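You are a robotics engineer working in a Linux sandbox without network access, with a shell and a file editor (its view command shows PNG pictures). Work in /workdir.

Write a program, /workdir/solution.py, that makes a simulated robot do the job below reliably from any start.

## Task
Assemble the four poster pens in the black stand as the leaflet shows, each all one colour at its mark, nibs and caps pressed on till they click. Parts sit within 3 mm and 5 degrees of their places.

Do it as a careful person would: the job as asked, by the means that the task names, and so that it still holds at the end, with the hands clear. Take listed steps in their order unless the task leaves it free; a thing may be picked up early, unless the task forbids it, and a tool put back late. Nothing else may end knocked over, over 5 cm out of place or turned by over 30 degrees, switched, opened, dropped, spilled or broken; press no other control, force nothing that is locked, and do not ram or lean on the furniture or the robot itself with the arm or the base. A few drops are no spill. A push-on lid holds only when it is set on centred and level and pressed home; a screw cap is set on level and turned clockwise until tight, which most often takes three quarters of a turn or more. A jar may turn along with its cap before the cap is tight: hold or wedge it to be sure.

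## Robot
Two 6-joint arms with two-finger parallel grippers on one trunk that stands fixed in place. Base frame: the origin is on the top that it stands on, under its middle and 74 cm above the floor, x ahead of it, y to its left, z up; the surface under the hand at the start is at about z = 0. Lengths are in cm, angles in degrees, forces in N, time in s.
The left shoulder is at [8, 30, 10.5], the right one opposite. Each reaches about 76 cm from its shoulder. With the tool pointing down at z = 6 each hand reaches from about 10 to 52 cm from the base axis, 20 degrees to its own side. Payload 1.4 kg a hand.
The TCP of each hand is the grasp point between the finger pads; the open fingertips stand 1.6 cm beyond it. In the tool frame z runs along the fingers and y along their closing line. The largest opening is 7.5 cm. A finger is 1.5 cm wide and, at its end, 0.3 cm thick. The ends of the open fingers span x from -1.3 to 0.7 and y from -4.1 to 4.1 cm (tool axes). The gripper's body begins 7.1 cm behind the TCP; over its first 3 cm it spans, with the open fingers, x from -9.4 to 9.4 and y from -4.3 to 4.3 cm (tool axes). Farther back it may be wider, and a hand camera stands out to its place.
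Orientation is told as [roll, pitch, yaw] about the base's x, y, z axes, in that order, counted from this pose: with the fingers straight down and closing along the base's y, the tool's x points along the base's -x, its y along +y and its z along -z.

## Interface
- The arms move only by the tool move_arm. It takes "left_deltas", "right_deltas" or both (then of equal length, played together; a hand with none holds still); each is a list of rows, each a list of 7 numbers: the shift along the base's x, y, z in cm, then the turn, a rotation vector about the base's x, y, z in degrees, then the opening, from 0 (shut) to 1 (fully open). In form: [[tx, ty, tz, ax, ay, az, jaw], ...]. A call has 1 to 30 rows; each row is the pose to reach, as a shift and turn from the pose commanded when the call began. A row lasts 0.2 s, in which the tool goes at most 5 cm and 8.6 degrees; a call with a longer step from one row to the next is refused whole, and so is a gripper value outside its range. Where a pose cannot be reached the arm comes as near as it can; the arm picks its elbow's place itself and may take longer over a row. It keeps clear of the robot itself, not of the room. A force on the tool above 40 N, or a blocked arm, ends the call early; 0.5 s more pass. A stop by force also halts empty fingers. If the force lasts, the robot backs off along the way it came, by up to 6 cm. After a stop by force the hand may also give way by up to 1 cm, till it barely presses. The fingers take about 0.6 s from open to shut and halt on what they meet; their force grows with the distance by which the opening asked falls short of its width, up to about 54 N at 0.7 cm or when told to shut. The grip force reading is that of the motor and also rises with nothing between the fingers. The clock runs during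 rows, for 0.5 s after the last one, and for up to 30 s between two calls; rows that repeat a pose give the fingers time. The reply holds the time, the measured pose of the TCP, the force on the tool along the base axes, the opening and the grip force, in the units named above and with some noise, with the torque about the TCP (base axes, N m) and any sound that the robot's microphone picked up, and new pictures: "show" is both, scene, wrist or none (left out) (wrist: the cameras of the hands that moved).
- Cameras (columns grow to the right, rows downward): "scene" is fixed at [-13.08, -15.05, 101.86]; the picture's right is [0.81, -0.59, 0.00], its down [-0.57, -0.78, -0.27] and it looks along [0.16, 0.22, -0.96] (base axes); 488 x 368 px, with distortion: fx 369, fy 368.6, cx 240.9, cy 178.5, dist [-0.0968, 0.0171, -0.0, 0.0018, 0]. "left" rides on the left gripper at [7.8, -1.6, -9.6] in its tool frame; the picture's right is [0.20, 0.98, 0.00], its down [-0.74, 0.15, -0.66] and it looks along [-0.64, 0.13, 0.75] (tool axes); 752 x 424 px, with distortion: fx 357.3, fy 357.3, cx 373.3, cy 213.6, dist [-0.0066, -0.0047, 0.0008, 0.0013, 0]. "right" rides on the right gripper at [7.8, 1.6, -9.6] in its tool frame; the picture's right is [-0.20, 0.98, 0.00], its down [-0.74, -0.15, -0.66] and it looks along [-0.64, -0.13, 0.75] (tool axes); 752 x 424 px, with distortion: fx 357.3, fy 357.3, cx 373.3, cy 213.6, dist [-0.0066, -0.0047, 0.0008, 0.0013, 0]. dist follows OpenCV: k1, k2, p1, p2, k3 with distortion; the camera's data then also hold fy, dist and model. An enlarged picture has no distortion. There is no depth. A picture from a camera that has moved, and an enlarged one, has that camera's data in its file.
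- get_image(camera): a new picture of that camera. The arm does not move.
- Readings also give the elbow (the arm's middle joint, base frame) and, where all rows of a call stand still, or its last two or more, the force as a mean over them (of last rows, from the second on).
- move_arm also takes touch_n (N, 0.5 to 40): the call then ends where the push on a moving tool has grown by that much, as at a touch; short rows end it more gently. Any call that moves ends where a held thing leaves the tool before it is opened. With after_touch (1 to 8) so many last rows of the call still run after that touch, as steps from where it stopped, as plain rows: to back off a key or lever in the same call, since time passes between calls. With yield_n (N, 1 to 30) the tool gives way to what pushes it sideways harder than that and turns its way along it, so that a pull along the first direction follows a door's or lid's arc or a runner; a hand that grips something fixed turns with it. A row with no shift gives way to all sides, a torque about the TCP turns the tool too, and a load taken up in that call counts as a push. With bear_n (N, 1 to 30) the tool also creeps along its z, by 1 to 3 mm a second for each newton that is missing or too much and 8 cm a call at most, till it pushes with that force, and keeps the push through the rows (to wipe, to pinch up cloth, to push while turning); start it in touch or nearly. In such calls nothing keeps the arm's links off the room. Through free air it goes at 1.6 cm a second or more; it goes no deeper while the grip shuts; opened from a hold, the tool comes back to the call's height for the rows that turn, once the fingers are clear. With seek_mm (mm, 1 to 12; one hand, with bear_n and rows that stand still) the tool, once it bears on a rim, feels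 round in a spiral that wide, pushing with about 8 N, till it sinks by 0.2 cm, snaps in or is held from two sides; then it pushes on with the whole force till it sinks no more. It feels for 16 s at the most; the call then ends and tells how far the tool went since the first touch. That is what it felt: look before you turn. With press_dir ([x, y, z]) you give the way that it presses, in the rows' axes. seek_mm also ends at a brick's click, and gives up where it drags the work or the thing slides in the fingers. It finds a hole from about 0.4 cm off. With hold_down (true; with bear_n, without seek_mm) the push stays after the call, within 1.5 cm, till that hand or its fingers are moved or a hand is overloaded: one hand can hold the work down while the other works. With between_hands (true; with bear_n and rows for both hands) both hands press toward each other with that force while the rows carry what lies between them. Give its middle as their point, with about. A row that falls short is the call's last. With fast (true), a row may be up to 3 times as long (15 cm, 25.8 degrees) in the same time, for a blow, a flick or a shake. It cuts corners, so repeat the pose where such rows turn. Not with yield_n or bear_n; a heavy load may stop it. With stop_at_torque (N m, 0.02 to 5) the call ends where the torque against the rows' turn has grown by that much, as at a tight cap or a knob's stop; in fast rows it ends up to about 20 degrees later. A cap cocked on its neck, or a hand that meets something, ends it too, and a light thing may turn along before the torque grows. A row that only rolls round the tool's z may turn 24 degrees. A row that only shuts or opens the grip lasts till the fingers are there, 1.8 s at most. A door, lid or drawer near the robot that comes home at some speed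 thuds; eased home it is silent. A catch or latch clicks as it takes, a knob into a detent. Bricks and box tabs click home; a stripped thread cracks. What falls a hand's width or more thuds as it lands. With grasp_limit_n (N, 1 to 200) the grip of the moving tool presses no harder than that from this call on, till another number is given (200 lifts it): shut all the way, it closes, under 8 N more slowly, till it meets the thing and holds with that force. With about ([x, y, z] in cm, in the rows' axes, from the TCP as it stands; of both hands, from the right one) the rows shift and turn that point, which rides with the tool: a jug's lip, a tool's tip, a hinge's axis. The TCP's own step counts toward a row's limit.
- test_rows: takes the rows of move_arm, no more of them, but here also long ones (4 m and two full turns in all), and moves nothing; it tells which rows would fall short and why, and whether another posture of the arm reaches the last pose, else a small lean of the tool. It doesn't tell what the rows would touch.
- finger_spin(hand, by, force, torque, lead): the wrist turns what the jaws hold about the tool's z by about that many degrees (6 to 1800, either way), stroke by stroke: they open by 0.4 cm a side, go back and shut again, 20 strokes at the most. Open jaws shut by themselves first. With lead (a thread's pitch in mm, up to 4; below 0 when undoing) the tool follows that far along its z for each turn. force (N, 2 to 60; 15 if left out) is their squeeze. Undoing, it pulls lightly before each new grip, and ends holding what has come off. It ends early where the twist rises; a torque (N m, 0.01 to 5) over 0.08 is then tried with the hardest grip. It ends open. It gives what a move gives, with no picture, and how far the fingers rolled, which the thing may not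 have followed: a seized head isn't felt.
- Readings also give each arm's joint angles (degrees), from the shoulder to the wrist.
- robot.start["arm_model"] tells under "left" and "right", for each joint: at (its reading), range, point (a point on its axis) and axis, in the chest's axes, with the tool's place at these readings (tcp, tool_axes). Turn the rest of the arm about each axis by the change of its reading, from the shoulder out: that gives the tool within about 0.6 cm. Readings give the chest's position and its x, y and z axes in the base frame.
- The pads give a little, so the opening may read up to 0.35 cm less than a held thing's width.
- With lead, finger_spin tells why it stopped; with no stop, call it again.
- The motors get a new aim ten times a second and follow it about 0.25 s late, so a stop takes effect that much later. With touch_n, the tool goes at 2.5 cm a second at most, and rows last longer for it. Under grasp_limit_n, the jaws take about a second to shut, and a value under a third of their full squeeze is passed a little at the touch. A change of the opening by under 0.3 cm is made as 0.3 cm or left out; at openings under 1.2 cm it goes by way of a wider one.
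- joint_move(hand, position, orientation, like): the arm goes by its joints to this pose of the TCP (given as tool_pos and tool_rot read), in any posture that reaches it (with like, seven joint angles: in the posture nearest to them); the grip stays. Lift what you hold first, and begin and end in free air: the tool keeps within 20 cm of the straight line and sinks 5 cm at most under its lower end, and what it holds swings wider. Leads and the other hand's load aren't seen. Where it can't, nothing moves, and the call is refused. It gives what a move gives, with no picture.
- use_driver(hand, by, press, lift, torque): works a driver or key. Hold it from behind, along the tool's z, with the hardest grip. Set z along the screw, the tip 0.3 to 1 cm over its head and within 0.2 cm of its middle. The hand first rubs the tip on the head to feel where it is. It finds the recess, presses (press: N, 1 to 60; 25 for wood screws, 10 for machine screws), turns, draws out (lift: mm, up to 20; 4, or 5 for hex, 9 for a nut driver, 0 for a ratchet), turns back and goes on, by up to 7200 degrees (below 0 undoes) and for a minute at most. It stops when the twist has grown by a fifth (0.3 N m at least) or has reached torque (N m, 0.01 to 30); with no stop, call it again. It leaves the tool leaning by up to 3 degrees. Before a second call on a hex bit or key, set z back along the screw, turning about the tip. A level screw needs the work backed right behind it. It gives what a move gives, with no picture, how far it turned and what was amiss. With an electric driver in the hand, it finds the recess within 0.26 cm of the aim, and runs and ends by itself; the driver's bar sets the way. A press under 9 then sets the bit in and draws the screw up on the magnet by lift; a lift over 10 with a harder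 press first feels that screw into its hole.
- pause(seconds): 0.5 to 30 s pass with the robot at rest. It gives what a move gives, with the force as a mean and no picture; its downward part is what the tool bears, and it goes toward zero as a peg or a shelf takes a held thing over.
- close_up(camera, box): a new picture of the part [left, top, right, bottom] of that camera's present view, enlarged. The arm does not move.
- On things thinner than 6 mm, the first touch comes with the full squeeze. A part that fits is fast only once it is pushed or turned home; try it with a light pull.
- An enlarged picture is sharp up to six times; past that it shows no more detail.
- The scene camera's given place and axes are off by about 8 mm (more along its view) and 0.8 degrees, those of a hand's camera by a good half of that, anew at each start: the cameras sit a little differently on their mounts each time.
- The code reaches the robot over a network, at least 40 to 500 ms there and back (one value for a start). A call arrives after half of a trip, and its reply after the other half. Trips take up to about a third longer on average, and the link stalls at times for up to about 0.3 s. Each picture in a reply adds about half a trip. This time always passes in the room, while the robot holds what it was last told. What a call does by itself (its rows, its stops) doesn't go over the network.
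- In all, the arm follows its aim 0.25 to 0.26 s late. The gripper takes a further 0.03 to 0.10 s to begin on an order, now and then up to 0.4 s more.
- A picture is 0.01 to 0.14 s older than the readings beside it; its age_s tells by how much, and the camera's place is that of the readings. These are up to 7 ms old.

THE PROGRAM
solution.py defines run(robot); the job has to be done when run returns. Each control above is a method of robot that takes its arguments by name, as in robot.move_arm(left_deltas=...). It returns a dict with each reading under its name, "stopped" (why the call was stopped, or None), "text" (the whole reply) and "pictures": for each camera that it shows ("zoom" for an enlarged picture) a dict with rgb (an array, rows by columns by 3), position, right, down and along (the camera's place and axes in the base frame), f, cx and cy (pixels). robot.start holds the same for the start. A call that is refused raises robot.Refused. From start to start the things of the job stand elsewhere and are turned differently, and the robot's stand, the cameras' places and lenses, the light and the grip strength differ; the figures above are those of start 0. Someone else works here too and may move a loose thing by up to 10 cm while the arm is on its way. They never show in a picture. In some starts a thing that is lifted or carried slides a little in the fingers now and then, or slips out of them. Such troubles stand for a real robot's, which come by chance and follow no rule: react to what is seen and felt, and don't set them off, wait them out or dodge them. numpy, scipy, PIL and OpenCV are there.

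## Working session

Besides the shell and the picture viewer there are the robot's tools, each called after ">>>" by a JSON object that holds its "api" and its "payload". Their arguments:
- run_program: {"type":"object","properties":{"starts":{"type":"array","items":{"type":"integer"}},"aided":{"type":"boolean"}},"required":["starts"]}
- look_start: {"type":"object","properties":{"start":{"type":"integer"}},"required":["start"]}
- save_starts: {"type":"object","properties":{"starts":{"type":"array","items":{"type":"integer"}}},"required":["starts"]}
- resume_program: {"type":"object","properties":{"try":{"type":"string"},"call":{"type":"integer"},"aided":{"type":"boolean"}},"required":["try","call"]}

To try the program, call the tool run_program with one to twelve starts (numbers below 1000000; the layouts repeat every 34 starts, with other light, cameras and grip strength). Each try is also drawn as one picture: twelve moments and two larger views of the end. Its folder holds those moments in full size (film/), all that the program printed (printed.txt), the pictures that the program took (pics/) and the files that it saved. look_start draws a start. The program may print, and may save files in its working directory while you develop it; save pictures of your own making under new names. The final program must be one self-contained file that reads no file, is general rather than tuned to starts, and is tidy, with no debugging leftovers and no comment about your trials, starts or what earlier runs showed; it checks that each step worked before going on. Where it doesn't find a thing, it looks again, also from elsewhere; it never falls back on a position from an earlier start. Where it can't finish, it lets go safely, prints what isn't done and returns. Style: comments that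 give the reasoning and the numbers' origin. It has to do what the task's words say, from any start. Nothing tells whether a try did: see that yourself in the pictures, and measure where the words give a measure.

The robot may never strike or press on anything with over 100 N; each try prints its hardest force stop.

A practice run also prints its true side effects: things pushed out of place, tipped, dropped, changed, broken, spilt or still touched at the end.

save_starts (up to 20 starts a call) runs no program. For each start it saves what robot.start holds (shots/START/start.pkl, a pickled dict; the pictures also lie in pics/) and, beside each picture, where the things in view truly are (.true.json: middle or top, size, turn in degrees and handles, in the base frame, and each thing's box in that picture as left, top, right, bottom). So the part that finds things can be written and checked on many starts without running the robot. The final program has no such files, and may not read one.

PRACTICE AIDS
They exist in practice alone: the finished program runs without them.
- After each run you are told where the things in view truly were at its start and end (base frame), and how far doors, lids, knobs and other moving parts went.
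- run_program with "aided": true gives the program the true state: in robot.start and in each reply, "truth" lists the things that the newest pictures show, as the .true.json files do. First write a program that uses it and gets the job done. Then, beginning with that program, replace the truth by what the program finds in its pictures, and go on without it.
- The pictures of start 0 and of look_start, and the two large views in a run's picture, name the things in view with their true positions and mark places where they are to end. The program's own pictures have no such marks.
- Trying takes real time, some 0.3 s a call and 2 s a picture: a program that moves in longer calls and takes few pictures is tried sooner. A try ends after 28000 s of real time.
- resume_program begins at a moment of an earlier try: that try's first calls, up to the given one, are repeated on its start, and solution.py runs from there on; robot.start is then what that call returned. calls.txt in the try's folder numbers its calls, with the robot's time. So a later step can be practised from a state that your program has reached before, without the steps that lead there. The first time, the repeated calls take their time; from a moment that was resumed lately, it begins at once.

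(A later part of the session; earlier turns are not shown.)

View /workdir/runs/035_start76/film.png

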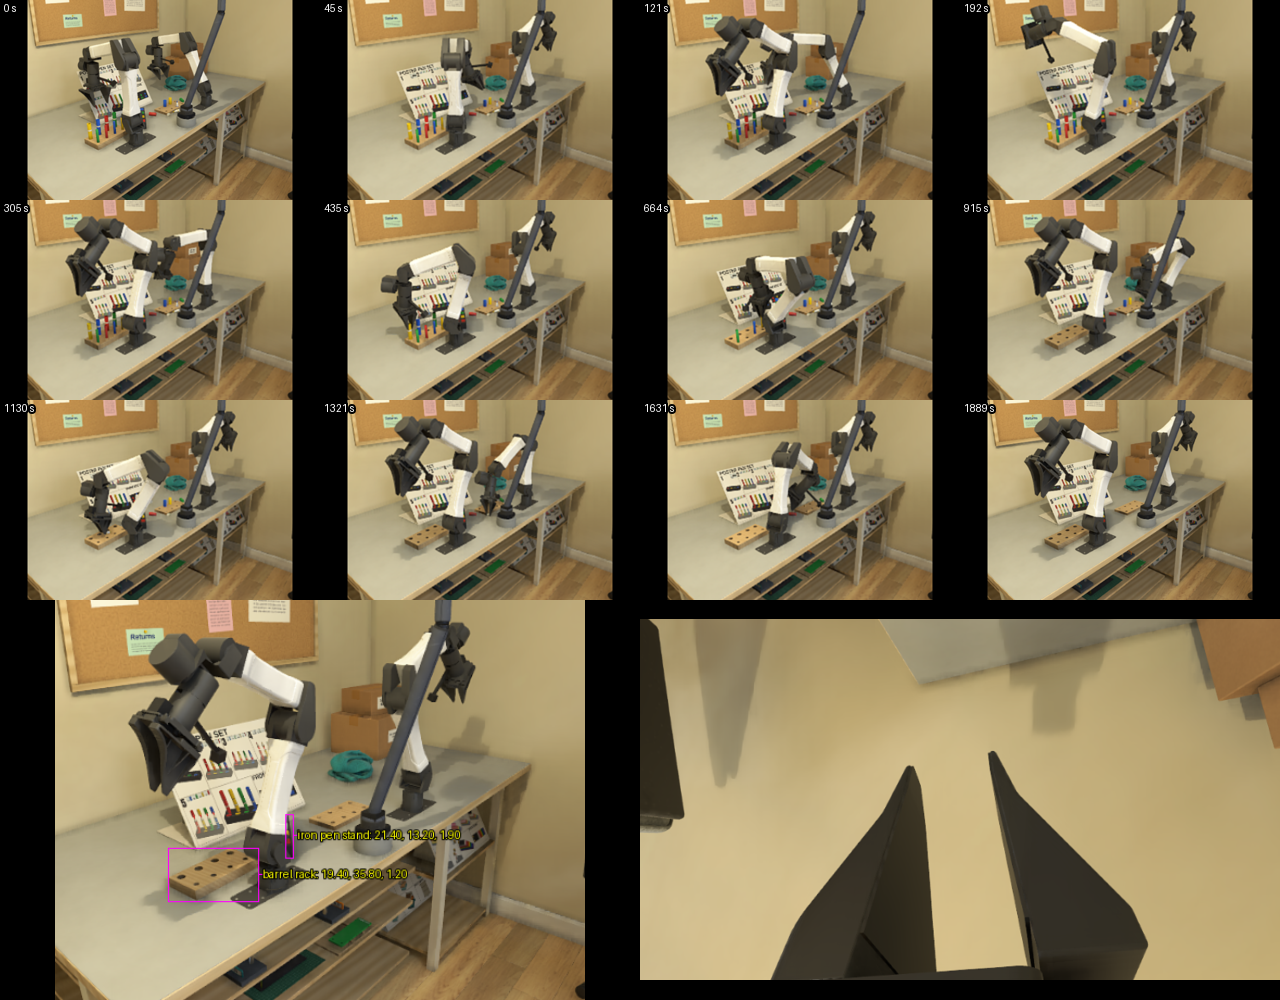

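```bash
cd /workdir && sed -n 450,545p runs/035_start76/log.txt | cut -c1-200; cat dev/worlds.py
```

```text
plan yellow nib  left lean -59 open 2.66 cost 5.39 8.03 [-1.81  0.    2.34]
plan yellow nib  None None
plan yellow nib  left lean -65 open 2.66 cost 6.89 10.77 [-2.01 -0.    2.2 ]
put down yellow nib [19.24 37.86  3.46] [-0.   -0.99 -0.16] 9.93 0.6
   miss (9 0 5) (5 4 2) (-2 -1 -2) (-1 -6 -1) (11 -2 -1) (7 1 -20) (4 -2 30) (0 10 3)
plan yellow nib  left lean -59 open 2.66 cost 5.57 8.12 [-1.95  0.    2.42]
plan yellow nib rough left lean 90 open 3.10 cost 0.20 2.20 [1.2 0.  1. ]
anchor rack f1.00 n70 [-0.1  -0.15  0.09 -0.25  0.16 -0.11]
inspect #54 yellow nib m0.73 f0.79 n162 [19.15 37.64  3.48] tilt 99.4
   rested [-0.    0.04 -0.02]
plan yellow nib  left lean -59 open 2.66 cost 6.93 9.77 [-1.95  0.    2.42]
pick lean -59 open 2.66 cost 6.93
   miss (3 1 -7) (-8 6 -8) (2 2 1) (-8 -2 -2)
grip 1.24 30.3 [-0.03 -0.06  0.02]
   miss (9 0 24) (-4 2 3) (5 -4 -1)
anchor stand f0.93 n119 [ 0.01 -0.05  0.03  0.03 -0.07  0.27]
target #55 yellow barrel m0.26 f0.96 n118 [19.71 15.21  1.09] tilt 0.8
   moved [-0.16  0.02 -0.    0.51  1.09 -0.  ]
held #55 yellow nib m0.86 f0.94 n80 [19.77 15.35 11.92] tilt 0.8
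   moved in hand [ 0.03  0.   -0.02 -1.1   0.03 -0.  ] off [-0.07  0.14  2.42]
   miss (13 -5 -6) (5 0 0) (5 1 4)
target #56 yellow barrel m0.05 f0.96 n50 [19.69 15.26  1.09] tilt 0.8
   moved [-0.01  0.06  0.    0.17 -0.01 -0.  ]
held #56 yellow nib m0.88 f0.96 n81 [19.78 15.21 10.6 ] tilt 0.1
   moved in hand [ 0.   -0.01 -0.   -0.06 -0.05 -0.  ] off [-0.04 -0.03  1.11]
   miss (-6 -2 0) (-5 11 -7) (-16 4 -30) (-14 0 -28)
blocked
   miss (9 12 1) (1 -2 -9) (1 6 2)
target #57 yellow barrel m0.00 f0.83 n46 [19.72 15.3   1.09] tilt 0.8
   moved [ 0.03  0.04 -0.   -0.13  0.02  0.  ]
held #57 yellow nib m0.87 f0.95 n81 [19.81 15.17 10.62] tilt 0.3
   moved in hand [-0.    0.01 -0.    0.25  0.01 -0.  ] off [-0.04 -0.13  1.13]
   miss (1 -4 -5) (4 -8 2) (-4 -2 0) (-1 7 0)
in [ 0.  0. -0.] [ 0.01 -0.07  0.25] 0.4 ahead 0.02
   miss (-4 -17 2) (-3 1 -3)
anchor stand f0.84 n170 [-0.09  0.01  0.01  0.12  0.26 -0.35]
check #58 yellow nib m0.81 f0.87 n262 [19.79 15.2   9.67] tilt 0.1
   off [-0.06 -0.1   0.18]
plan yellow nib  left lean 19 open 2.66 cost 2.03 2.03 [ 0.8  -0.    3.01]
NO WAY left [-106.8    -0.39  135.34   82.18   48.82  -46.38] [-46.12 -21.02 110.9   73.57   4.16  15.42] [[-0.52 -0.01  0.86 -1.96]
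 [ 0.    1.    0.02  0.01]
 [-0.86  0.01 -0.52  2.36]
 [ 0.    0.    0.    1.  ]]
TROUBLE the left arm found no free way 
   miss (-4 3 15)
plan green nib  None None
plan green nib rough right lean -90 open 3.10 cost 0.21 0.51 [-1.2 -0.   1. ]
NO WAY left [-106.58   -1.18  133.73   85.14   48.91  -46.37] [ 92. -22.  85.  72.   0.   0.] [[-0.52 -0.01  0.86 -1.96]
 [ 0.    1.    0.02  0.01]
 [-0.86  0.01 -0.52  2.36]
 [ 0.    0.    0.    1.  ]]
TROUBLE the left arm found no free way 
plan yellow nib  left lean 19 open 2.66 cost 2.15 2.15 [ 0.8  -0.    3.01]
NO WAY left [-106.58   -1.18  133.73   85.14   48.91  -46.37] [-42.46 -20.35 110.48  75.02 -11.31 -30.85] [[-0.52 -0.01  0.86 -1.96]
 [ 0.    1.    0.02  0.01]
 [-0.86  0.01 -0.52  2.36]
 [ 0.    0.    0.    1.  ]]
TROUBLE the left arm found no free way 
plan green nib  None None
plan green nib rough left lean 100 open 3.10 cost 0.98 0.98 [0.39 0.   0.63]
NO WAY left [-106.58   -1.18  133.73   85.14   48.91  -46.37] [-75.14  21.68  95.75  64.56  -1.55   5.67] [[-0.52 -0.01  0.86 -1.96]
 [ 0.    1.    0.02  0.01]
 [-0.86  0.01 -0.52  2.36]
 [ 0.    0.    0.    1.  ]]
TROUBLE the left arm found no free way 
plan yellow nib  left lean 13 open 2.66 cost 2.61 2.61 [0.64 0.   3.03]
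NO WAY left [-106.58   -1.18  133.73   85.14   48.91  -46.37] [-43.44 -14.41 105.82  83.5    9.75  57.96] [[-0.52 -0.01  0.86 -1.96]
 [ 0.    1.    0.02  0.01]
 [-0.86  0.01 -0.52  2.36]
 [ 0.    0.    0.    1.  ]]
TROUBLE the left arm found no free way 
plan green nib  None None
plan green nib rough right lean -110 open 3.10 cost 1.54 1.84 [-1.13  0.    0.59]
NO WAY left [-106.58   -1.18  133.73   85.14   48.91  -46.37] [ 92. -22.  85.  72.   0.   0.] [[-0.52 -0.01  0.86 -1.96]
 [ 0.    1.    0.02  0.01]
 [-0.86  0.01 -0.52  2.36]
 [ 0.    0.    0.    1.  ]]
TROUBLE the left arm found no free way 
plan yellow nib  left lean 13 open 2.66 cost 3.06 3.06 [ 0.64 -0.    3.03]
NO WAY left [-106.58   -1.18  133.73   85.14   48.91  -46.37] [-45.73 -14.46 105.84  83.27 -12.57 -58.42] [[-0.52 -0.01  0.86 -1.96]
 [ 0.    1.    0.02  0.01]
 [-0.86  0.01 -0.52  2.36]
 [ 0.    0.    0.    1.  ]]
TROUBLE the left arm found no free way 
plan green nib  None None
plan green nib rough left lean 120 open 3.10 cost 2.09 2.09 [0.69 0.   0.6 ]
NO WAY left [-106.58   -1.18  133.73   85.14   48.91  -46.37] [-76.38   4.   117.14  40.83   1.12   6.68] [[-0.52 -0.01  0.86 -1.96]
 [ 0.    1.    0.02  0.01]
 [-0.86  0.01 -0.52  2.36]
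 [ 0.    0.    0.    1.  ]]
TROUBLE the left arm found no free way 
plan yellow nib  left lean 37 open 2.66 cost 3.52 3.52 [ 1.4  -0.    2.75]
anchor stand f0.81 n43 [-0.05  0.03 -0.01 -0.01  0.03  0.02]
inspect #59 yellow nib m0.63 f0.88 n155 [19.82 15.2   9.67] tilt 0.9
   rested [0. 0. 0.]
plan yellow nib  left lean 37 open 2.66 cost 3.35 3.35 [ 1.4  -0.    2.75]
exec(open('/workdir/dev/ana.py').read())
nm={'barrel':'pen barrel','core':'ink core','nib':'pen nib','cap':'pen cap'}
def paths():
    P={}
    for f in sorted(glob.glob('/workdir/runs/02[5-8]_*/state.pkl'))+sorted(glob.glob('/workdir/runs/029_*/state.pkl')): P[int(f.split('start')[1].split('/')[0])%34]=f
    return P
def offset(cell):
    return np.median([carry(p.pose,[p.shape.length/2*Z])[0]-cell.truth[COLOURS[p.colour]+' '+nm[p.shape.name]]['centre'] for p in cell.parts.values() if p.pose is not None and COLOURS[p.colour]+' '+nm[p.shape.name] in cell.truth],0)
def light(path):
    n=int(path.split('start')[1].split('/')[0])%34
    D=pickle.load(open(path,'rb'));cell=Job(fake.Fake(n));set_calib(cell,D['calib']);cell.truth={t['name']:t for t in fake.Fake(n).start['truth']};cell.surveyed=True
    return cell
def world(n):
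    if n in (4,7,25,17):
        cell=light('/workdir/runs/%s_start%d/survey.pkl'%('020' if n==17 else '021',n));m=offset(cell)
    else:
        D=pickle.load(open('/workdir/tmp/world%d.pkl'%n,'rb'));cell=Job(fake.Fake(n));set_calib(cell,D['calib']);m=D['offset'];cell.surveyed=True
        cell.truth={t['name']:t for t in fake.Fake(n).start['truth']}
        if n in (0,9): cell.racks=[r if r.height<2 else Rack(shift([19.99,36.34,2.4] if n==0 else [18.45,65.72,2.4])@pose(r.top[:3,:3])@turn(2,-2*(n==0))) for r in cell.racks]
    S=shift(-m*[1,1,0]);cell.stand=S@cell.stand;cell.racks=[Rack(S@r.top) for r in cell.racks];cell.leaflet=Box(S@cell.leaflet.pose,cell.leaflet.half*2,.3)
    for a in cell.arms: a.base=S@a.base;a.q=parked(a.side);a.command=a.q.copy()
    for p in cell.parts.values():
        p.sought=False
        if p.pose is not None: p.pose=S@p.pose
        else: print('from truth',n,p.name);p.pose=shift(np.array(cell.truth[COLOURS[p.colour]+' '+nm[p.shape.name]]['centre'])-p.shape.length/2*Z)
    return cell
```

```bash
cd /workdir && sed -n 322,372p runs/035_start83/log.txt | cut -c1-220; echo ------; sed -n 600,720p runs/035_start87/log.txt | cut -c1-200
```

```text
anchor rack f0.89 n106 [-0.12 -0.01  0.05 -0.42  0.49  0.08]
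inspect #45 yellow core m0.98 f0.99 n78 [16.56 28.16  0.67] tilt 0.1
   rested [ 0.02  0.05 -0.07]
plan yellow core  left lean 19 open 2.46 cost 3.29 4.33 [ 1.47 -0.    7.15]
pick lean 19 open 2.46 cost 3.29
   miss (8 -1 -7) (-13 -3 -2) (2 -1 4) (0 -5 4)
grip 1.07 26.8 [-0.04  0.04  0.07]
   miss (3 -5 24) (1 0 -4) (7 -2 8)
anchor stand f0.81 n64 [ 0.12 -0.04  0.07 -0.07  0.3   0.  ]
target #46 yellow barrel m0.80 f0.91 n266 [19.63 17.62  1.08] tilt 0.4
   moved [ 0.04  0.03 -0.01 -0.08  0.38 -0.  ]
doubt #46 yellow core m0.53 f0.59 n68 [19.7  17.85 11.93] tilt 2.5
held #46 yellow core m0.74 f0.85 n84 [20.85 17.26 10.38] tilt 8.5
   moved in hand [ 1.11  0.22 -1.48  1.58 -9.19  0.16] off [ 1.15 -0.38  8.96]
   miss (-3 9 1) (3 -1 -7) (5 -1 -4)
doubt #47 yellow barrel m0.67 f0.79 n143 [19.73 17.67  1.07] tilt 0.5
target #47 yellow barrel m0.67 f0.79 n143 [19.73 17.67  1.07] tilt 0.5
   moved [ 0.1   0.05 -0.    0.01  0.11  0.  ]
doubt #47 yellow core m0.52 f0.62 n87 [19.36 17.86 10.45] tilt 1.7
held #47 yellow core m0.64 f0.76 n76 [19.6  17.71 10.02] tilt 0.6
   moved in hand [-0.07  0.02 -0.65  0.12  0.65 -0.  ] off [-0.21  0.02  8.59]
   miss (12 -11 26) (-10 13 -9) (-13 11 -27) (3 0 3) (6 -4 4) (5 -7 -2) (-2 2 3) (2 -4 5) (-12 10 -55) (-9 11 -66)
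blocked
   miss (-3 15 12) (-6 2 -34) (11 -10 -1)
doubt #48 yellow barrel m0.62 f0.74 n144 [19.71 17.66  1.08] tilt 0.5
target #48 yellow barrel m0.62 f0.74 n144 [19.71 17.66  1.08] tilt 0.5
   moved [-0.02 -0.01  0.    0.08 -0.01  0.  ]
doubt #48 yellow core m0.48 f0.59 n95 [19.41 17.97 10.46] tilt 1.8
held #48 yellow core m0.59 f0.72 n88 [19.25 18.05 10.75] tilt 6.4
   moved in hand [-0.52 -0.09  0.11 -1.12  6.03  0.05] off [-0.55  0.38  9.32]
   miss (11 -8 -4) (-4 5 3) (1 0 5) (5 -7 0) (2 -7 -1) (-3 -3 5) (-18 16 -60) (-5 12 -66)
blocked
   miss (15 9 -34) (0 5 1) (4 -7 3)
target #49 yellow barrel m0.76 f0.87 n134 [19.71 17.67  1.07] tilt 0.5
   moved [-0.01  0.01 -0.   -0.08  0.   -0.  ]
doubt #49 yellow core m0.44 f0.50 n92 [19.37 17.87 10.36] tilt 1.8
held #49 yellow core m0.64 f0.75 n84 [20.3  17.43  9.67] tilt 6.2
   moved in hand [ 0.54  0.09 -0.92  1.01 -6.17  0.05] off [ 0.51 -0.27  8.24]
   miss (-17 -1 12) (-5 3 -12) (7 -2 -4) (10 -6 -5) (0 -1 1) (-2 -4 -4) (4 -5 7) (-9 11 -28) (-8 6 -67)
blocked
TROUBLE the left arm cannot reach 
   miss (-5 -3 -19)
TROUBLE the hand has no room to put the yellow core in 
TROUBLE there is no room to put the yellow core down 
TROUBLE there is no room to put the yellow core down 
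TROUBLE there is no room to put the yellow core down 
   miss (1 1 -13)
plan green core  left lean 25 open 2.46 cost 1.00 1.76 [1.33 0.   5.73]
anchor rack f1.00 n73 [-0.04  0.04  0.14 -0.11  0.25  0.2 ]
inspect #50 green core m0.91 f0.92 n79 [15.93 43.14  0.7 ] tilt 0.2
   rested [ 0.1   0.01 -0.1 ]
------
press 12 [-0.18  0.17  0.02] [0.0, 0.0, 11.7]
  TEXT heard: snap
press 15 [-0.15  0.19 -0.08] [0.7, 0.0, 14.2]
   miss (1 -8 10) (-1 7 -9)
anchor stand f0.83 n119 [ 0.01 -0.   -0.01  0.19  0.02  0.14]
check #78 red cap m0.85 f0.87 n236 [14.4  10.05 10.66] tilt 0.1
   off [-0.07  0.03  0.01]
plan yellow cap  right lean -41 open 3.25 cost 3.18 5.93 [-1.06 -0.    2.17]
anchor rack f0.88 n41 [-0.24 -0.11  0.16 -0.14  0.01  0.13]
inspect #79 yellow cap m0.81 f0.84 n120 [ 23.66 -11.52   2.4 ] tilt 89.9
   rested [ 0.02  0.06 -0.02]
   contrast 0.01
   flip yellow cap -1 0.59 0.85 0.54 0.82 -1.86
plan yellow cap  right lean -41 open 3.25 cost 4.05 6.52 [-1.06 -0.    2.17]
pick lean -41 open 3.25 cost 4.05
   miss (7 -9 -14) (11 16 -11) (16 -1 -6) (-1 -9 11)
grip 1.87 29.3 [-0.06 -0.03  0.13]
   miss (13 9 38) (-3 -2 -7) (11 1 -5)
anchor stand f0.84 n152 [-0.13  0.12 -0.02  0.11 -0.02  0.21]
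target #80 yellow nib m0.00 f0.90 n10 [18.93 12.18  9.58] tilt 0.2
   moved [ 0.07 -0.07  0.    0.06  0.06  0.  ]
held #80 yellow cap m0.77 f0.84 n105 [18.81 12.36 15.92] tilt 1.0
   moved in hand [-0.09 -0.06  0.16 -0.77  0.97 -0.  ] off [-0.05  0.11  5.26]
   miss (8 -16 -18) (8 1 28) (-3 -6 11)
doubt #81 yellow nib m0.00 f0.00 n0 [18.86 12.25  9.58] tilt 0.1
target #81 yellow nib m0.00 f0.27 n11 [18.72 11.71  9.18] tilt 0.1
   moved [-0.13 -0.53 -0.4  -0.05 -0.09 -0.  ]
doubt #81 yellow cap m0.65 f0.71 n106 [18.87 12.31 13.9 ] tilt 0.4
held #81 yellow cap m0.82 f0.91 n116 [18.14 12.34 13.98] tilt 12.0
   moved in hand [-0.5  -0.56  0.08 -8.86  8.04  0.93] off [-0.72  0.09  3.32]
   miss (-23 5 -13) (0 -9 -40) (5 -16 -36)
blocked
   miss (-13 1 31) (-9 -6 -23) (11 4 1)
doubt #82 yellow nib m0.00 f0.00 n0 [18.86 12.25  9.58] tilt 0.1
target #82 yellow nib m0.00 f0.00 n0 [18.86 12.25  9.58] tilt 0.1
   moved [ 0.  0. -0.  0. -0. -0.]
doubt #82 yellow cap m0.71 f0.73 n116 [18.7  12.15 14.3 ] tilt 1.4
held #82 yellow cap m0.86 f0.90 n116 [18.77 12.23 14.02] tilt 0.7
   moved in hand [ 0.    0.02  0.02  0.3  -0.09 -0.02] off [-0.09 -0.02  3.36]
   miss (-5 7 -16) (1 -15 -34) (1 -18 -14) (18 16 24) (9 10 30)
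blocked
   miss (-9 -1 1) (-6 1 -20) (-5 5 -34)
doubt #83 yellow nib m0.00 f0.00 n0 [18.86 12.25  9.58] tilt 0.1
target #83 yellow nib m0.00 f0.00 n0 [18.86 12.25  9.58] tilt 0.1
   moved [ 0.  0. -0.  0. -0. -0.]
held #83 yellow cap m0.83 f0.87 n116 [18.76 12.09 14.4 ] tilt 1.3
   moved in hand [ 0.01 -0.09  0.05 -1.53 -0.2   0.02] off [-0.1  -0.16  3.74]
   miss (-11 -16 -13) (1 -20 -39) (9 -9 -14) (5 27 27) (9 7 27)
blocked
   miss (-2 -2 10) (0 0 -10) (-4 -3 -2)
doubt #84 yellow nib m0.00 f0.00 n0 [18.86 12.25  9.58] tilt 0.1
target #84 yellow nib m0.00 f0.00 n0 [18.86 12.25  9.58] tilt 0.1
   moved [ 0.  0. -0.  0. -0. -0.]
held #84 yellow cap m0.89 f0.93 n116 [18.96 12.39 14.02] tilt 0.2
   moved in hand [ 0.   -0.01 -0.01 -0.07 -0.08 -0.  ] off [0.09 0.14 3.36]
   miss (-5 -16 -11) (-2 -19 -38) (1 -18 -35)
blocked
   miss (-5 -5 6) (6 -3 -13) (-2 1 4)
doubt #85 yellow nib m0.00 f0.00 n0 [18.86 12.25  9.58] tilt 0.1
target #85 yellow nib m0.00 f0.00 n0 [18.86 12.25  9.58] tilt 0.1
   moved [ 0.  0. -0.  0. -0. -0.]
held #85 yellow cap m0.80 f0.84 n116 [18.91 12.07 13.97] tilt 0.4
   moved in hand [ 0.   -0.03  0.   -0.44 -0.06  0.  ] off [ 0.04 -0.18  3.31]
   miss (-6 -6 -10) (-16 -23 -37) (5 0 -34)
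blocked
   miss (-1 5 3) (-15 -10 -25) (-2 9 2)
doubt #86 yellow nib m0.00 f0.00 n0 [18.86 12.25  9.58] tilt 0.1
target #86 yellow nib m0.00 f0.00 n0 [18.86 12.25  9.58] tilt 0.1
   moved [ 0.  0. -0.  0. -0. -0.]
held #86 yellow cap m0.85 f0.90 n116 [18.73 12.25 13.99] tilt 0.3
   moved in hand [ 0.01  0.   -0.01  0.07 -0.14 -0.  ] off [-0.13  0.    3.32]
   miss (-2 -5 -11) (-13 -30 -41) (4 -9 -34)
blocked
   miss (-1 -3 -12)
TROUBLE the yellow cap is upside down 
   miss (-10 4 4)
plan yellow cap  left lean 61 open 3.25 cost 2.56 3.75 [1.97 0.   2.21]
plan yellow cap  left lean 61 open 3.25 cost 2.22 3.41 [1.97 0.   2.21]
put down yellow cap [19.01 33.58  3.38] [0. 1. 0.] 5.94 0.6
   miss (2 -14 7) (1 -7 14) (4 6 27) (-5 -13 -41) (-5 -7 -40) (-7 -15 -55) (-4 -6 19) (6 19 85) (1 -8 -56)
plan yellow cap  left lean 61 open 3.25 cost 2.22 3.41 [1.97 0.   2.21]
anchor rack f1.00 n50 [ 0.09 -0.03  0.13  0.01 -0.14  0.12]
doubt #87 yellow cap m0.57 f0.62 n112 [18.7  33.94  3.52] tilt 89.3
inspect #87 yellow cap m0.67 f0.74 n110 [17.9  37.84  3.46] tilt 89.8
   rested [-0.01  0.01 -0.09]
   flip yellow cap 1 0.62 0.73 0.56 0.66 0
plan yellow cap  left lean 61 open 3.25 cost 3.61 4.49 [1.97 0.   2.21]
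pick lean 61 open 3.25 cost 3.61
   miss (0 12 -22) (2 2 -13) (-3 -9 9) (1 7 6)
grip 1.85 30.4 [-0.03  0.07  0.1 ]
   miss (3 11 16) (-1 -1 4) (-4 -3 -11)
anchor stand f0.00 n0 [-0.  0.  0.  0.  0. -0.]
target #88 yellow nib m0.50 f0.98 n126 [18.9  12.19  9.55] tilt 0.1
   moved [ 0.04 -0.06 -0.04 -0.06 -0.17  0.  ]
held #88 yellow cap m0.85 f0.87 n70 [19.18 12.42 15.76] tilt 0.3
   moved in hand [-0.12  0.07  0.05  0.19 -0.19 -0.  ] off [0.28 0.23 5.14]
   miss (7 11 -11) (6 15 1) (-10 -10 -1)
target #89 yellow nib m0.79 f0.88 n160 [18.94 12.21  9.53] tilt 0.1
   moved [ 0.04  0.03 -0.01 -0.02  0.16 -0.  ]
held #89 yellow cap m0.88 f0.90 n69 [18.96 12.38 14.  ] tilt 1.6
   moved in hand [ 0.11 -0.01  0.02 -0.1  -1.58 -0.  ] off [0.02 0.16 3.39]
   miss (6 -3 2) (-14 13 -25) (-3 18 -25)
blocked
   miss (17 12 -17) (-5 18 -42) (-8 -15 -5)
target #90 yellow nib m0.72 f0.86 n159 [18.96 12.25  9.54] tilt 0.1
   moved [ 0.02  0.04  0.01 -0.02 -0.08 -0.  ]
held #90 yellow cap m0.90 f0.91 n69 [18.97 12.8  14.02] tilt 0.2
   moved in hand [ 0.02 -0.01  0.   -0.06 -0.21  0.  ] off [0.01 0.54 3.4 ]
   miss (-8 -1 -6) (-23 8 -25) (-6 23 -24) (7 35 -50) (-26 18 -32)
blocked
   miss (8 6 -19) (-7 -6 -30) (-10 -7 10)
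target #91 yellow nib m0.75 f0.89 n159 [18.98 12.26  9.53] tilt 0.2
   moved [ 0.03  0.01 -0.01 -0.05  0.05 -0.  ]
held #91 yellow cap m0.90 f0.91 n69 [19.07 12.27 13.87] tilt 0.4
   moved in hand [ 0.   -0.    0.    0.   -0.07 -0.  ] off [0.08 0.   3.26]
   miss (-12 11 4) (-10 11 -24) (-6 20 -51) (-9 40 -47)
blocked
   miss (-9 -4 -7) (-19 -9 -5) (3 -8 -8)
target #92 yellow nib m0.71 f0.88 n159 [18.99 12.22  9.54] tilt 0.1
   moved [ 0.01 -0.04  0.01  0.05 -0.01  0.  ]
held #92 yellow cap m0.87 f0.89 n70 [18.94 13.2  14.02] tilt 1.9
```

```bash
cd /workdir && python3 dev/shots.py runs/035_start83/state.pkl 45-50; sed -n 720,760p runs/035_start87/log.txt | cut -c1-200; sed -n 279,321p runs/035_start83/log.txt | cut -c1-200; cat dev/shots.py
```

```text
held #92 yellow cap m0.87 f0.89 n70 [18.94 13.2  14.02] tilt 1.9
   moved in hand [-0.15  0.01 -0.02  0.16  2.14  0.  ] off [-0.06  0.97  3.4 ]
   miss (7 6 4) (-1 5 -26) (-16 22 -23) (-26 27 -40) (-23 25 -41)
blocked
   miss (-8 -3 -25) (18 10 7) (-3 -7 7)
target #93 yellow nib m0.82 f0.90 n155 [18.98 12.29  9.53] tilt 0.2
   moved [-0.02  0.07 -0.01 -0.03  0.01 -0.  ]
held #93 yellow cap m0.90 f0.91 n69 [18.99 11.84 13.92] tilt 2.1
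   moved in hand [ 0.15 -0.01  0.03 -0.15 -2.23 -0.  ] off [ 0.   -0.46  3.32]
   miss (-7 11 5) (-8 6 -24) (-9 10 -22) (-24 31 -52) (-38 17 -46)
blocked
   miss (-8 8 -15) (2 14 -24) (5 -7 7)
target #94 yellow nib m0.72 f0.91 n159 [19.   12.27  9.53] tilt 0.1
   moved [ 0.03 -0.03  0.01 -0.   -0.04 -0.  ]
held #94 yellow cap m0.87 f0.89 n70 [18.97 12.83 13.87] tilt 2.4
   moved in hand [-0.15  0.01 -0.02  0.17  2.13  0.  ] off [-0.04  0.55  3.26]
   miss (-4 11 2) (-8 9 -24) (-13 8 -23) (-3 17 -49) (-22 23 -45)
blocked
   miss (-9 -2 -12)
TROUBLE the yellow cap is upside down 
   miss (-5 -6 15)
plan yellow cap  left lean 61 open 3.25 cost 2.22 3.25 [1.97 0.   2.21]
put down yellow cap [19.01 33.58  3.38] [0. 1. 0.] 5.34 0.6
   miss (16 -5 -11) (-17 3 -4) (-10 6 -10) (-7 -3 -12) (-7 -10 -39) (-7 -14 -49) (19 19 34) (8 2 28)
plan green cap  right lean 73 open 3.25 cost 3.13 5.25 [1.31 0.   1.69]
anchor rack f0.79 n34 [ 0.22 -0.1   0.02  0.01 -0.    0.07]
inspect #95 green cap m0.73 f0.75 n147 [ 20.18 -22.06   2.37] tilt 89.5
   rested [-0. -0.  0.]
   contrast 0.22
   flip green cap 1 0.73 0.81 0.72 0.79 2.32
plan green cap  right lean 73 open 3.25 cost 3.46 5.28 [1.31 0.   1.69]
pick lean 73 open 3.25 cost 3.46
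   miss (1 24 -7) (5 -5 -18) (2 -9 -16) (11 2 10)
grip 1.87 30.1 [ 0.11 -0.01  0.11]
   miss (-4 -1 31) (-1 11 1) (7 7 10)
anchor stand f0.00 n0 [-0.  0.  0.  0.  0. -0.]
doubt #96 green nib m0.65 f0.75 n251 [23.18 14.54  9.59] tilt 0.6
target #96 green nib m0.65 f0.75 n251 [23.18 14.54  9.59] tilt 0.6
   moved [-0.13  0.07 -0.   -0.08  0.39  0.  ]
doubt #96 green cap m0.41 f0.49 n84 [23.21 13.92 15.23] tilt 1.0
held #96 green cap m0.54 f0.64 n84 [23.23 13.74 15.17] tilt 2.4
plan red core  left lean 25 open 2.46 cost 1.90 1.93 [ 1.46 -0.    5.73]
pick lean 25 open 2.46 cost 1.90
   miss (6 8 -12) (8 -10 -4) (2 -5 2) (-3 5 -1) (-4 7 0) (1 -4 2)
grip 1.08 25.6 [-0.04  0.01  0.01]
   miss (11 -7 19) (-7 1 -3) (0 -1 9)
anchor stand f1.00 n7 [-0.   -0.08 -0.03  0.   -0.02  0.04]
target #39 red barrel m0.81 f0.84 n248 [24.48 18.81  0.93] tilt 0.4
   moved [-0.04  0.08 -0.01  0.18 -0.31 -0.  ]
held #39 red core m0.85 f0.94 n52 [24.42 19.15 12.01] tilt 1.3
   moved in hand [-0.1   0.03  0.02 -0.3   0.76 -0.  ] off [-0.12  0.36 10.73]
   miss (-12 19 -12) (-1 -2 -1) (9 4 3)
target #40 red barrel m0.97 f1.00 n146 [24.52 18.79  0.94] tilt 0.5
   moved [ 0.04 -0.02  0.01  0.12  0.02 -0.  ]
held #40 red core m0.79 f0.87 n52 [24.47 18.76 10.45] tilt 0.4
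   moved in hand [ 0.    0.01 -0.01  0.1   0.04  0.  ] off [-0.12  0.01  9.16]
   miss (-2 6 1) (-34 18 -27) (-34 27 -26)
blocked
   miss (3 -4 -2) (0 -2 -17) (3 -3 12)
target #41 red barrel m0.97 f1.00 n146 [24.5  18.82  0.94] tilt 0.5
   moved [-0.02  0.03  0.   -0.04  0.02 -0.  ]
held #41 red core m0.80 f0.88 n52 [24.56 18.79 10.36] tilt 0.2
   moved in hand [ 0.01  0.01 -0.01  0.11  0.06 -0.  ] off [-0.    0.    9.07]
   miss (-4 4 -4) (-31 22 -26) (-30 22 -25)
blocked
   miss (-7 4 -15) (-3 0 -18) (-3 -7 10)
target #42 red barrel m0.97 f1.00 n147 [24.52 18.86  0.94] tilt 0.5
   moved [ 0.03  0.04  0.    0.    0.06 -0.  ]
held #42 red core m0.83 f0.89 n53 [24.67 18.84 10.4 ] tilt 0.3
   moved in hand [-0.01  0.01  0.01  0.12 -0.02  0.  ] off [0.07 0.01 9.11]
   miss (-7 10 1) (-24 5 -27) (-16 9 -27)
blocked
   miss (-6 11 -18) (10 4 -3) (1 2 11)
target #43 red barrel m0.97 f1.00 n141 [24.47 18.78  0.94] tilt 0.5
   moved [-0.05 -0.08 -0.    0.01 -0.05  0.  ]
held #43 red core m0.82 f0.90 n52 [24.55 18.92 10.37] tilt 0.2
   moved in hand [ 0.01  0.   -0.01 -0.02  0.13 -0.  ] off [0.01 0.17 9.08]
   miss (-8 -4 -9) (5 -4 5) (1 4 -3) (-4 9 -4) (3 1 7) (0 -5 2) (-7 3 -6) (11 -5 5)
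in [-0.05  0.11  0.  ] [-0.08  0.1   5.2 ] -1.0 ahead -0.11
   miss (7 -6 10) (-2 8 3)
anchor stand f1.00 n5 [ 0.01 -0.07 -0.03  0.   -0.02  0.04]
check #44 red barrel m0.79 f0.81 n246 [24.44 18.82  1.03] tilt 0.2
   off [0.06 0.04 0.03]
plan yellow core  left lean 19 open 2.46 cost 1.91 2.94 [ 1.47 -0.    7.15]
exec(open('/workdir/dev/ana.py').read())
r=sys.argv[1];p=glob.glob('/workdir/runs/%03d_*/state.pkl'%int(r))[0] if r.isdigit() else r
sel=None
if len(sys.argv)>2:
    sel=[]
    for t in sys.argv[2].split(','):
        a=t.split('-');sel+=range(int(a[0]),int(a[-1])+1)
n=len(sel) if sel else 99
shots(p,sel,*((4,.62) if n>6 else (3,.8) if n>4 else (2,1)))
```

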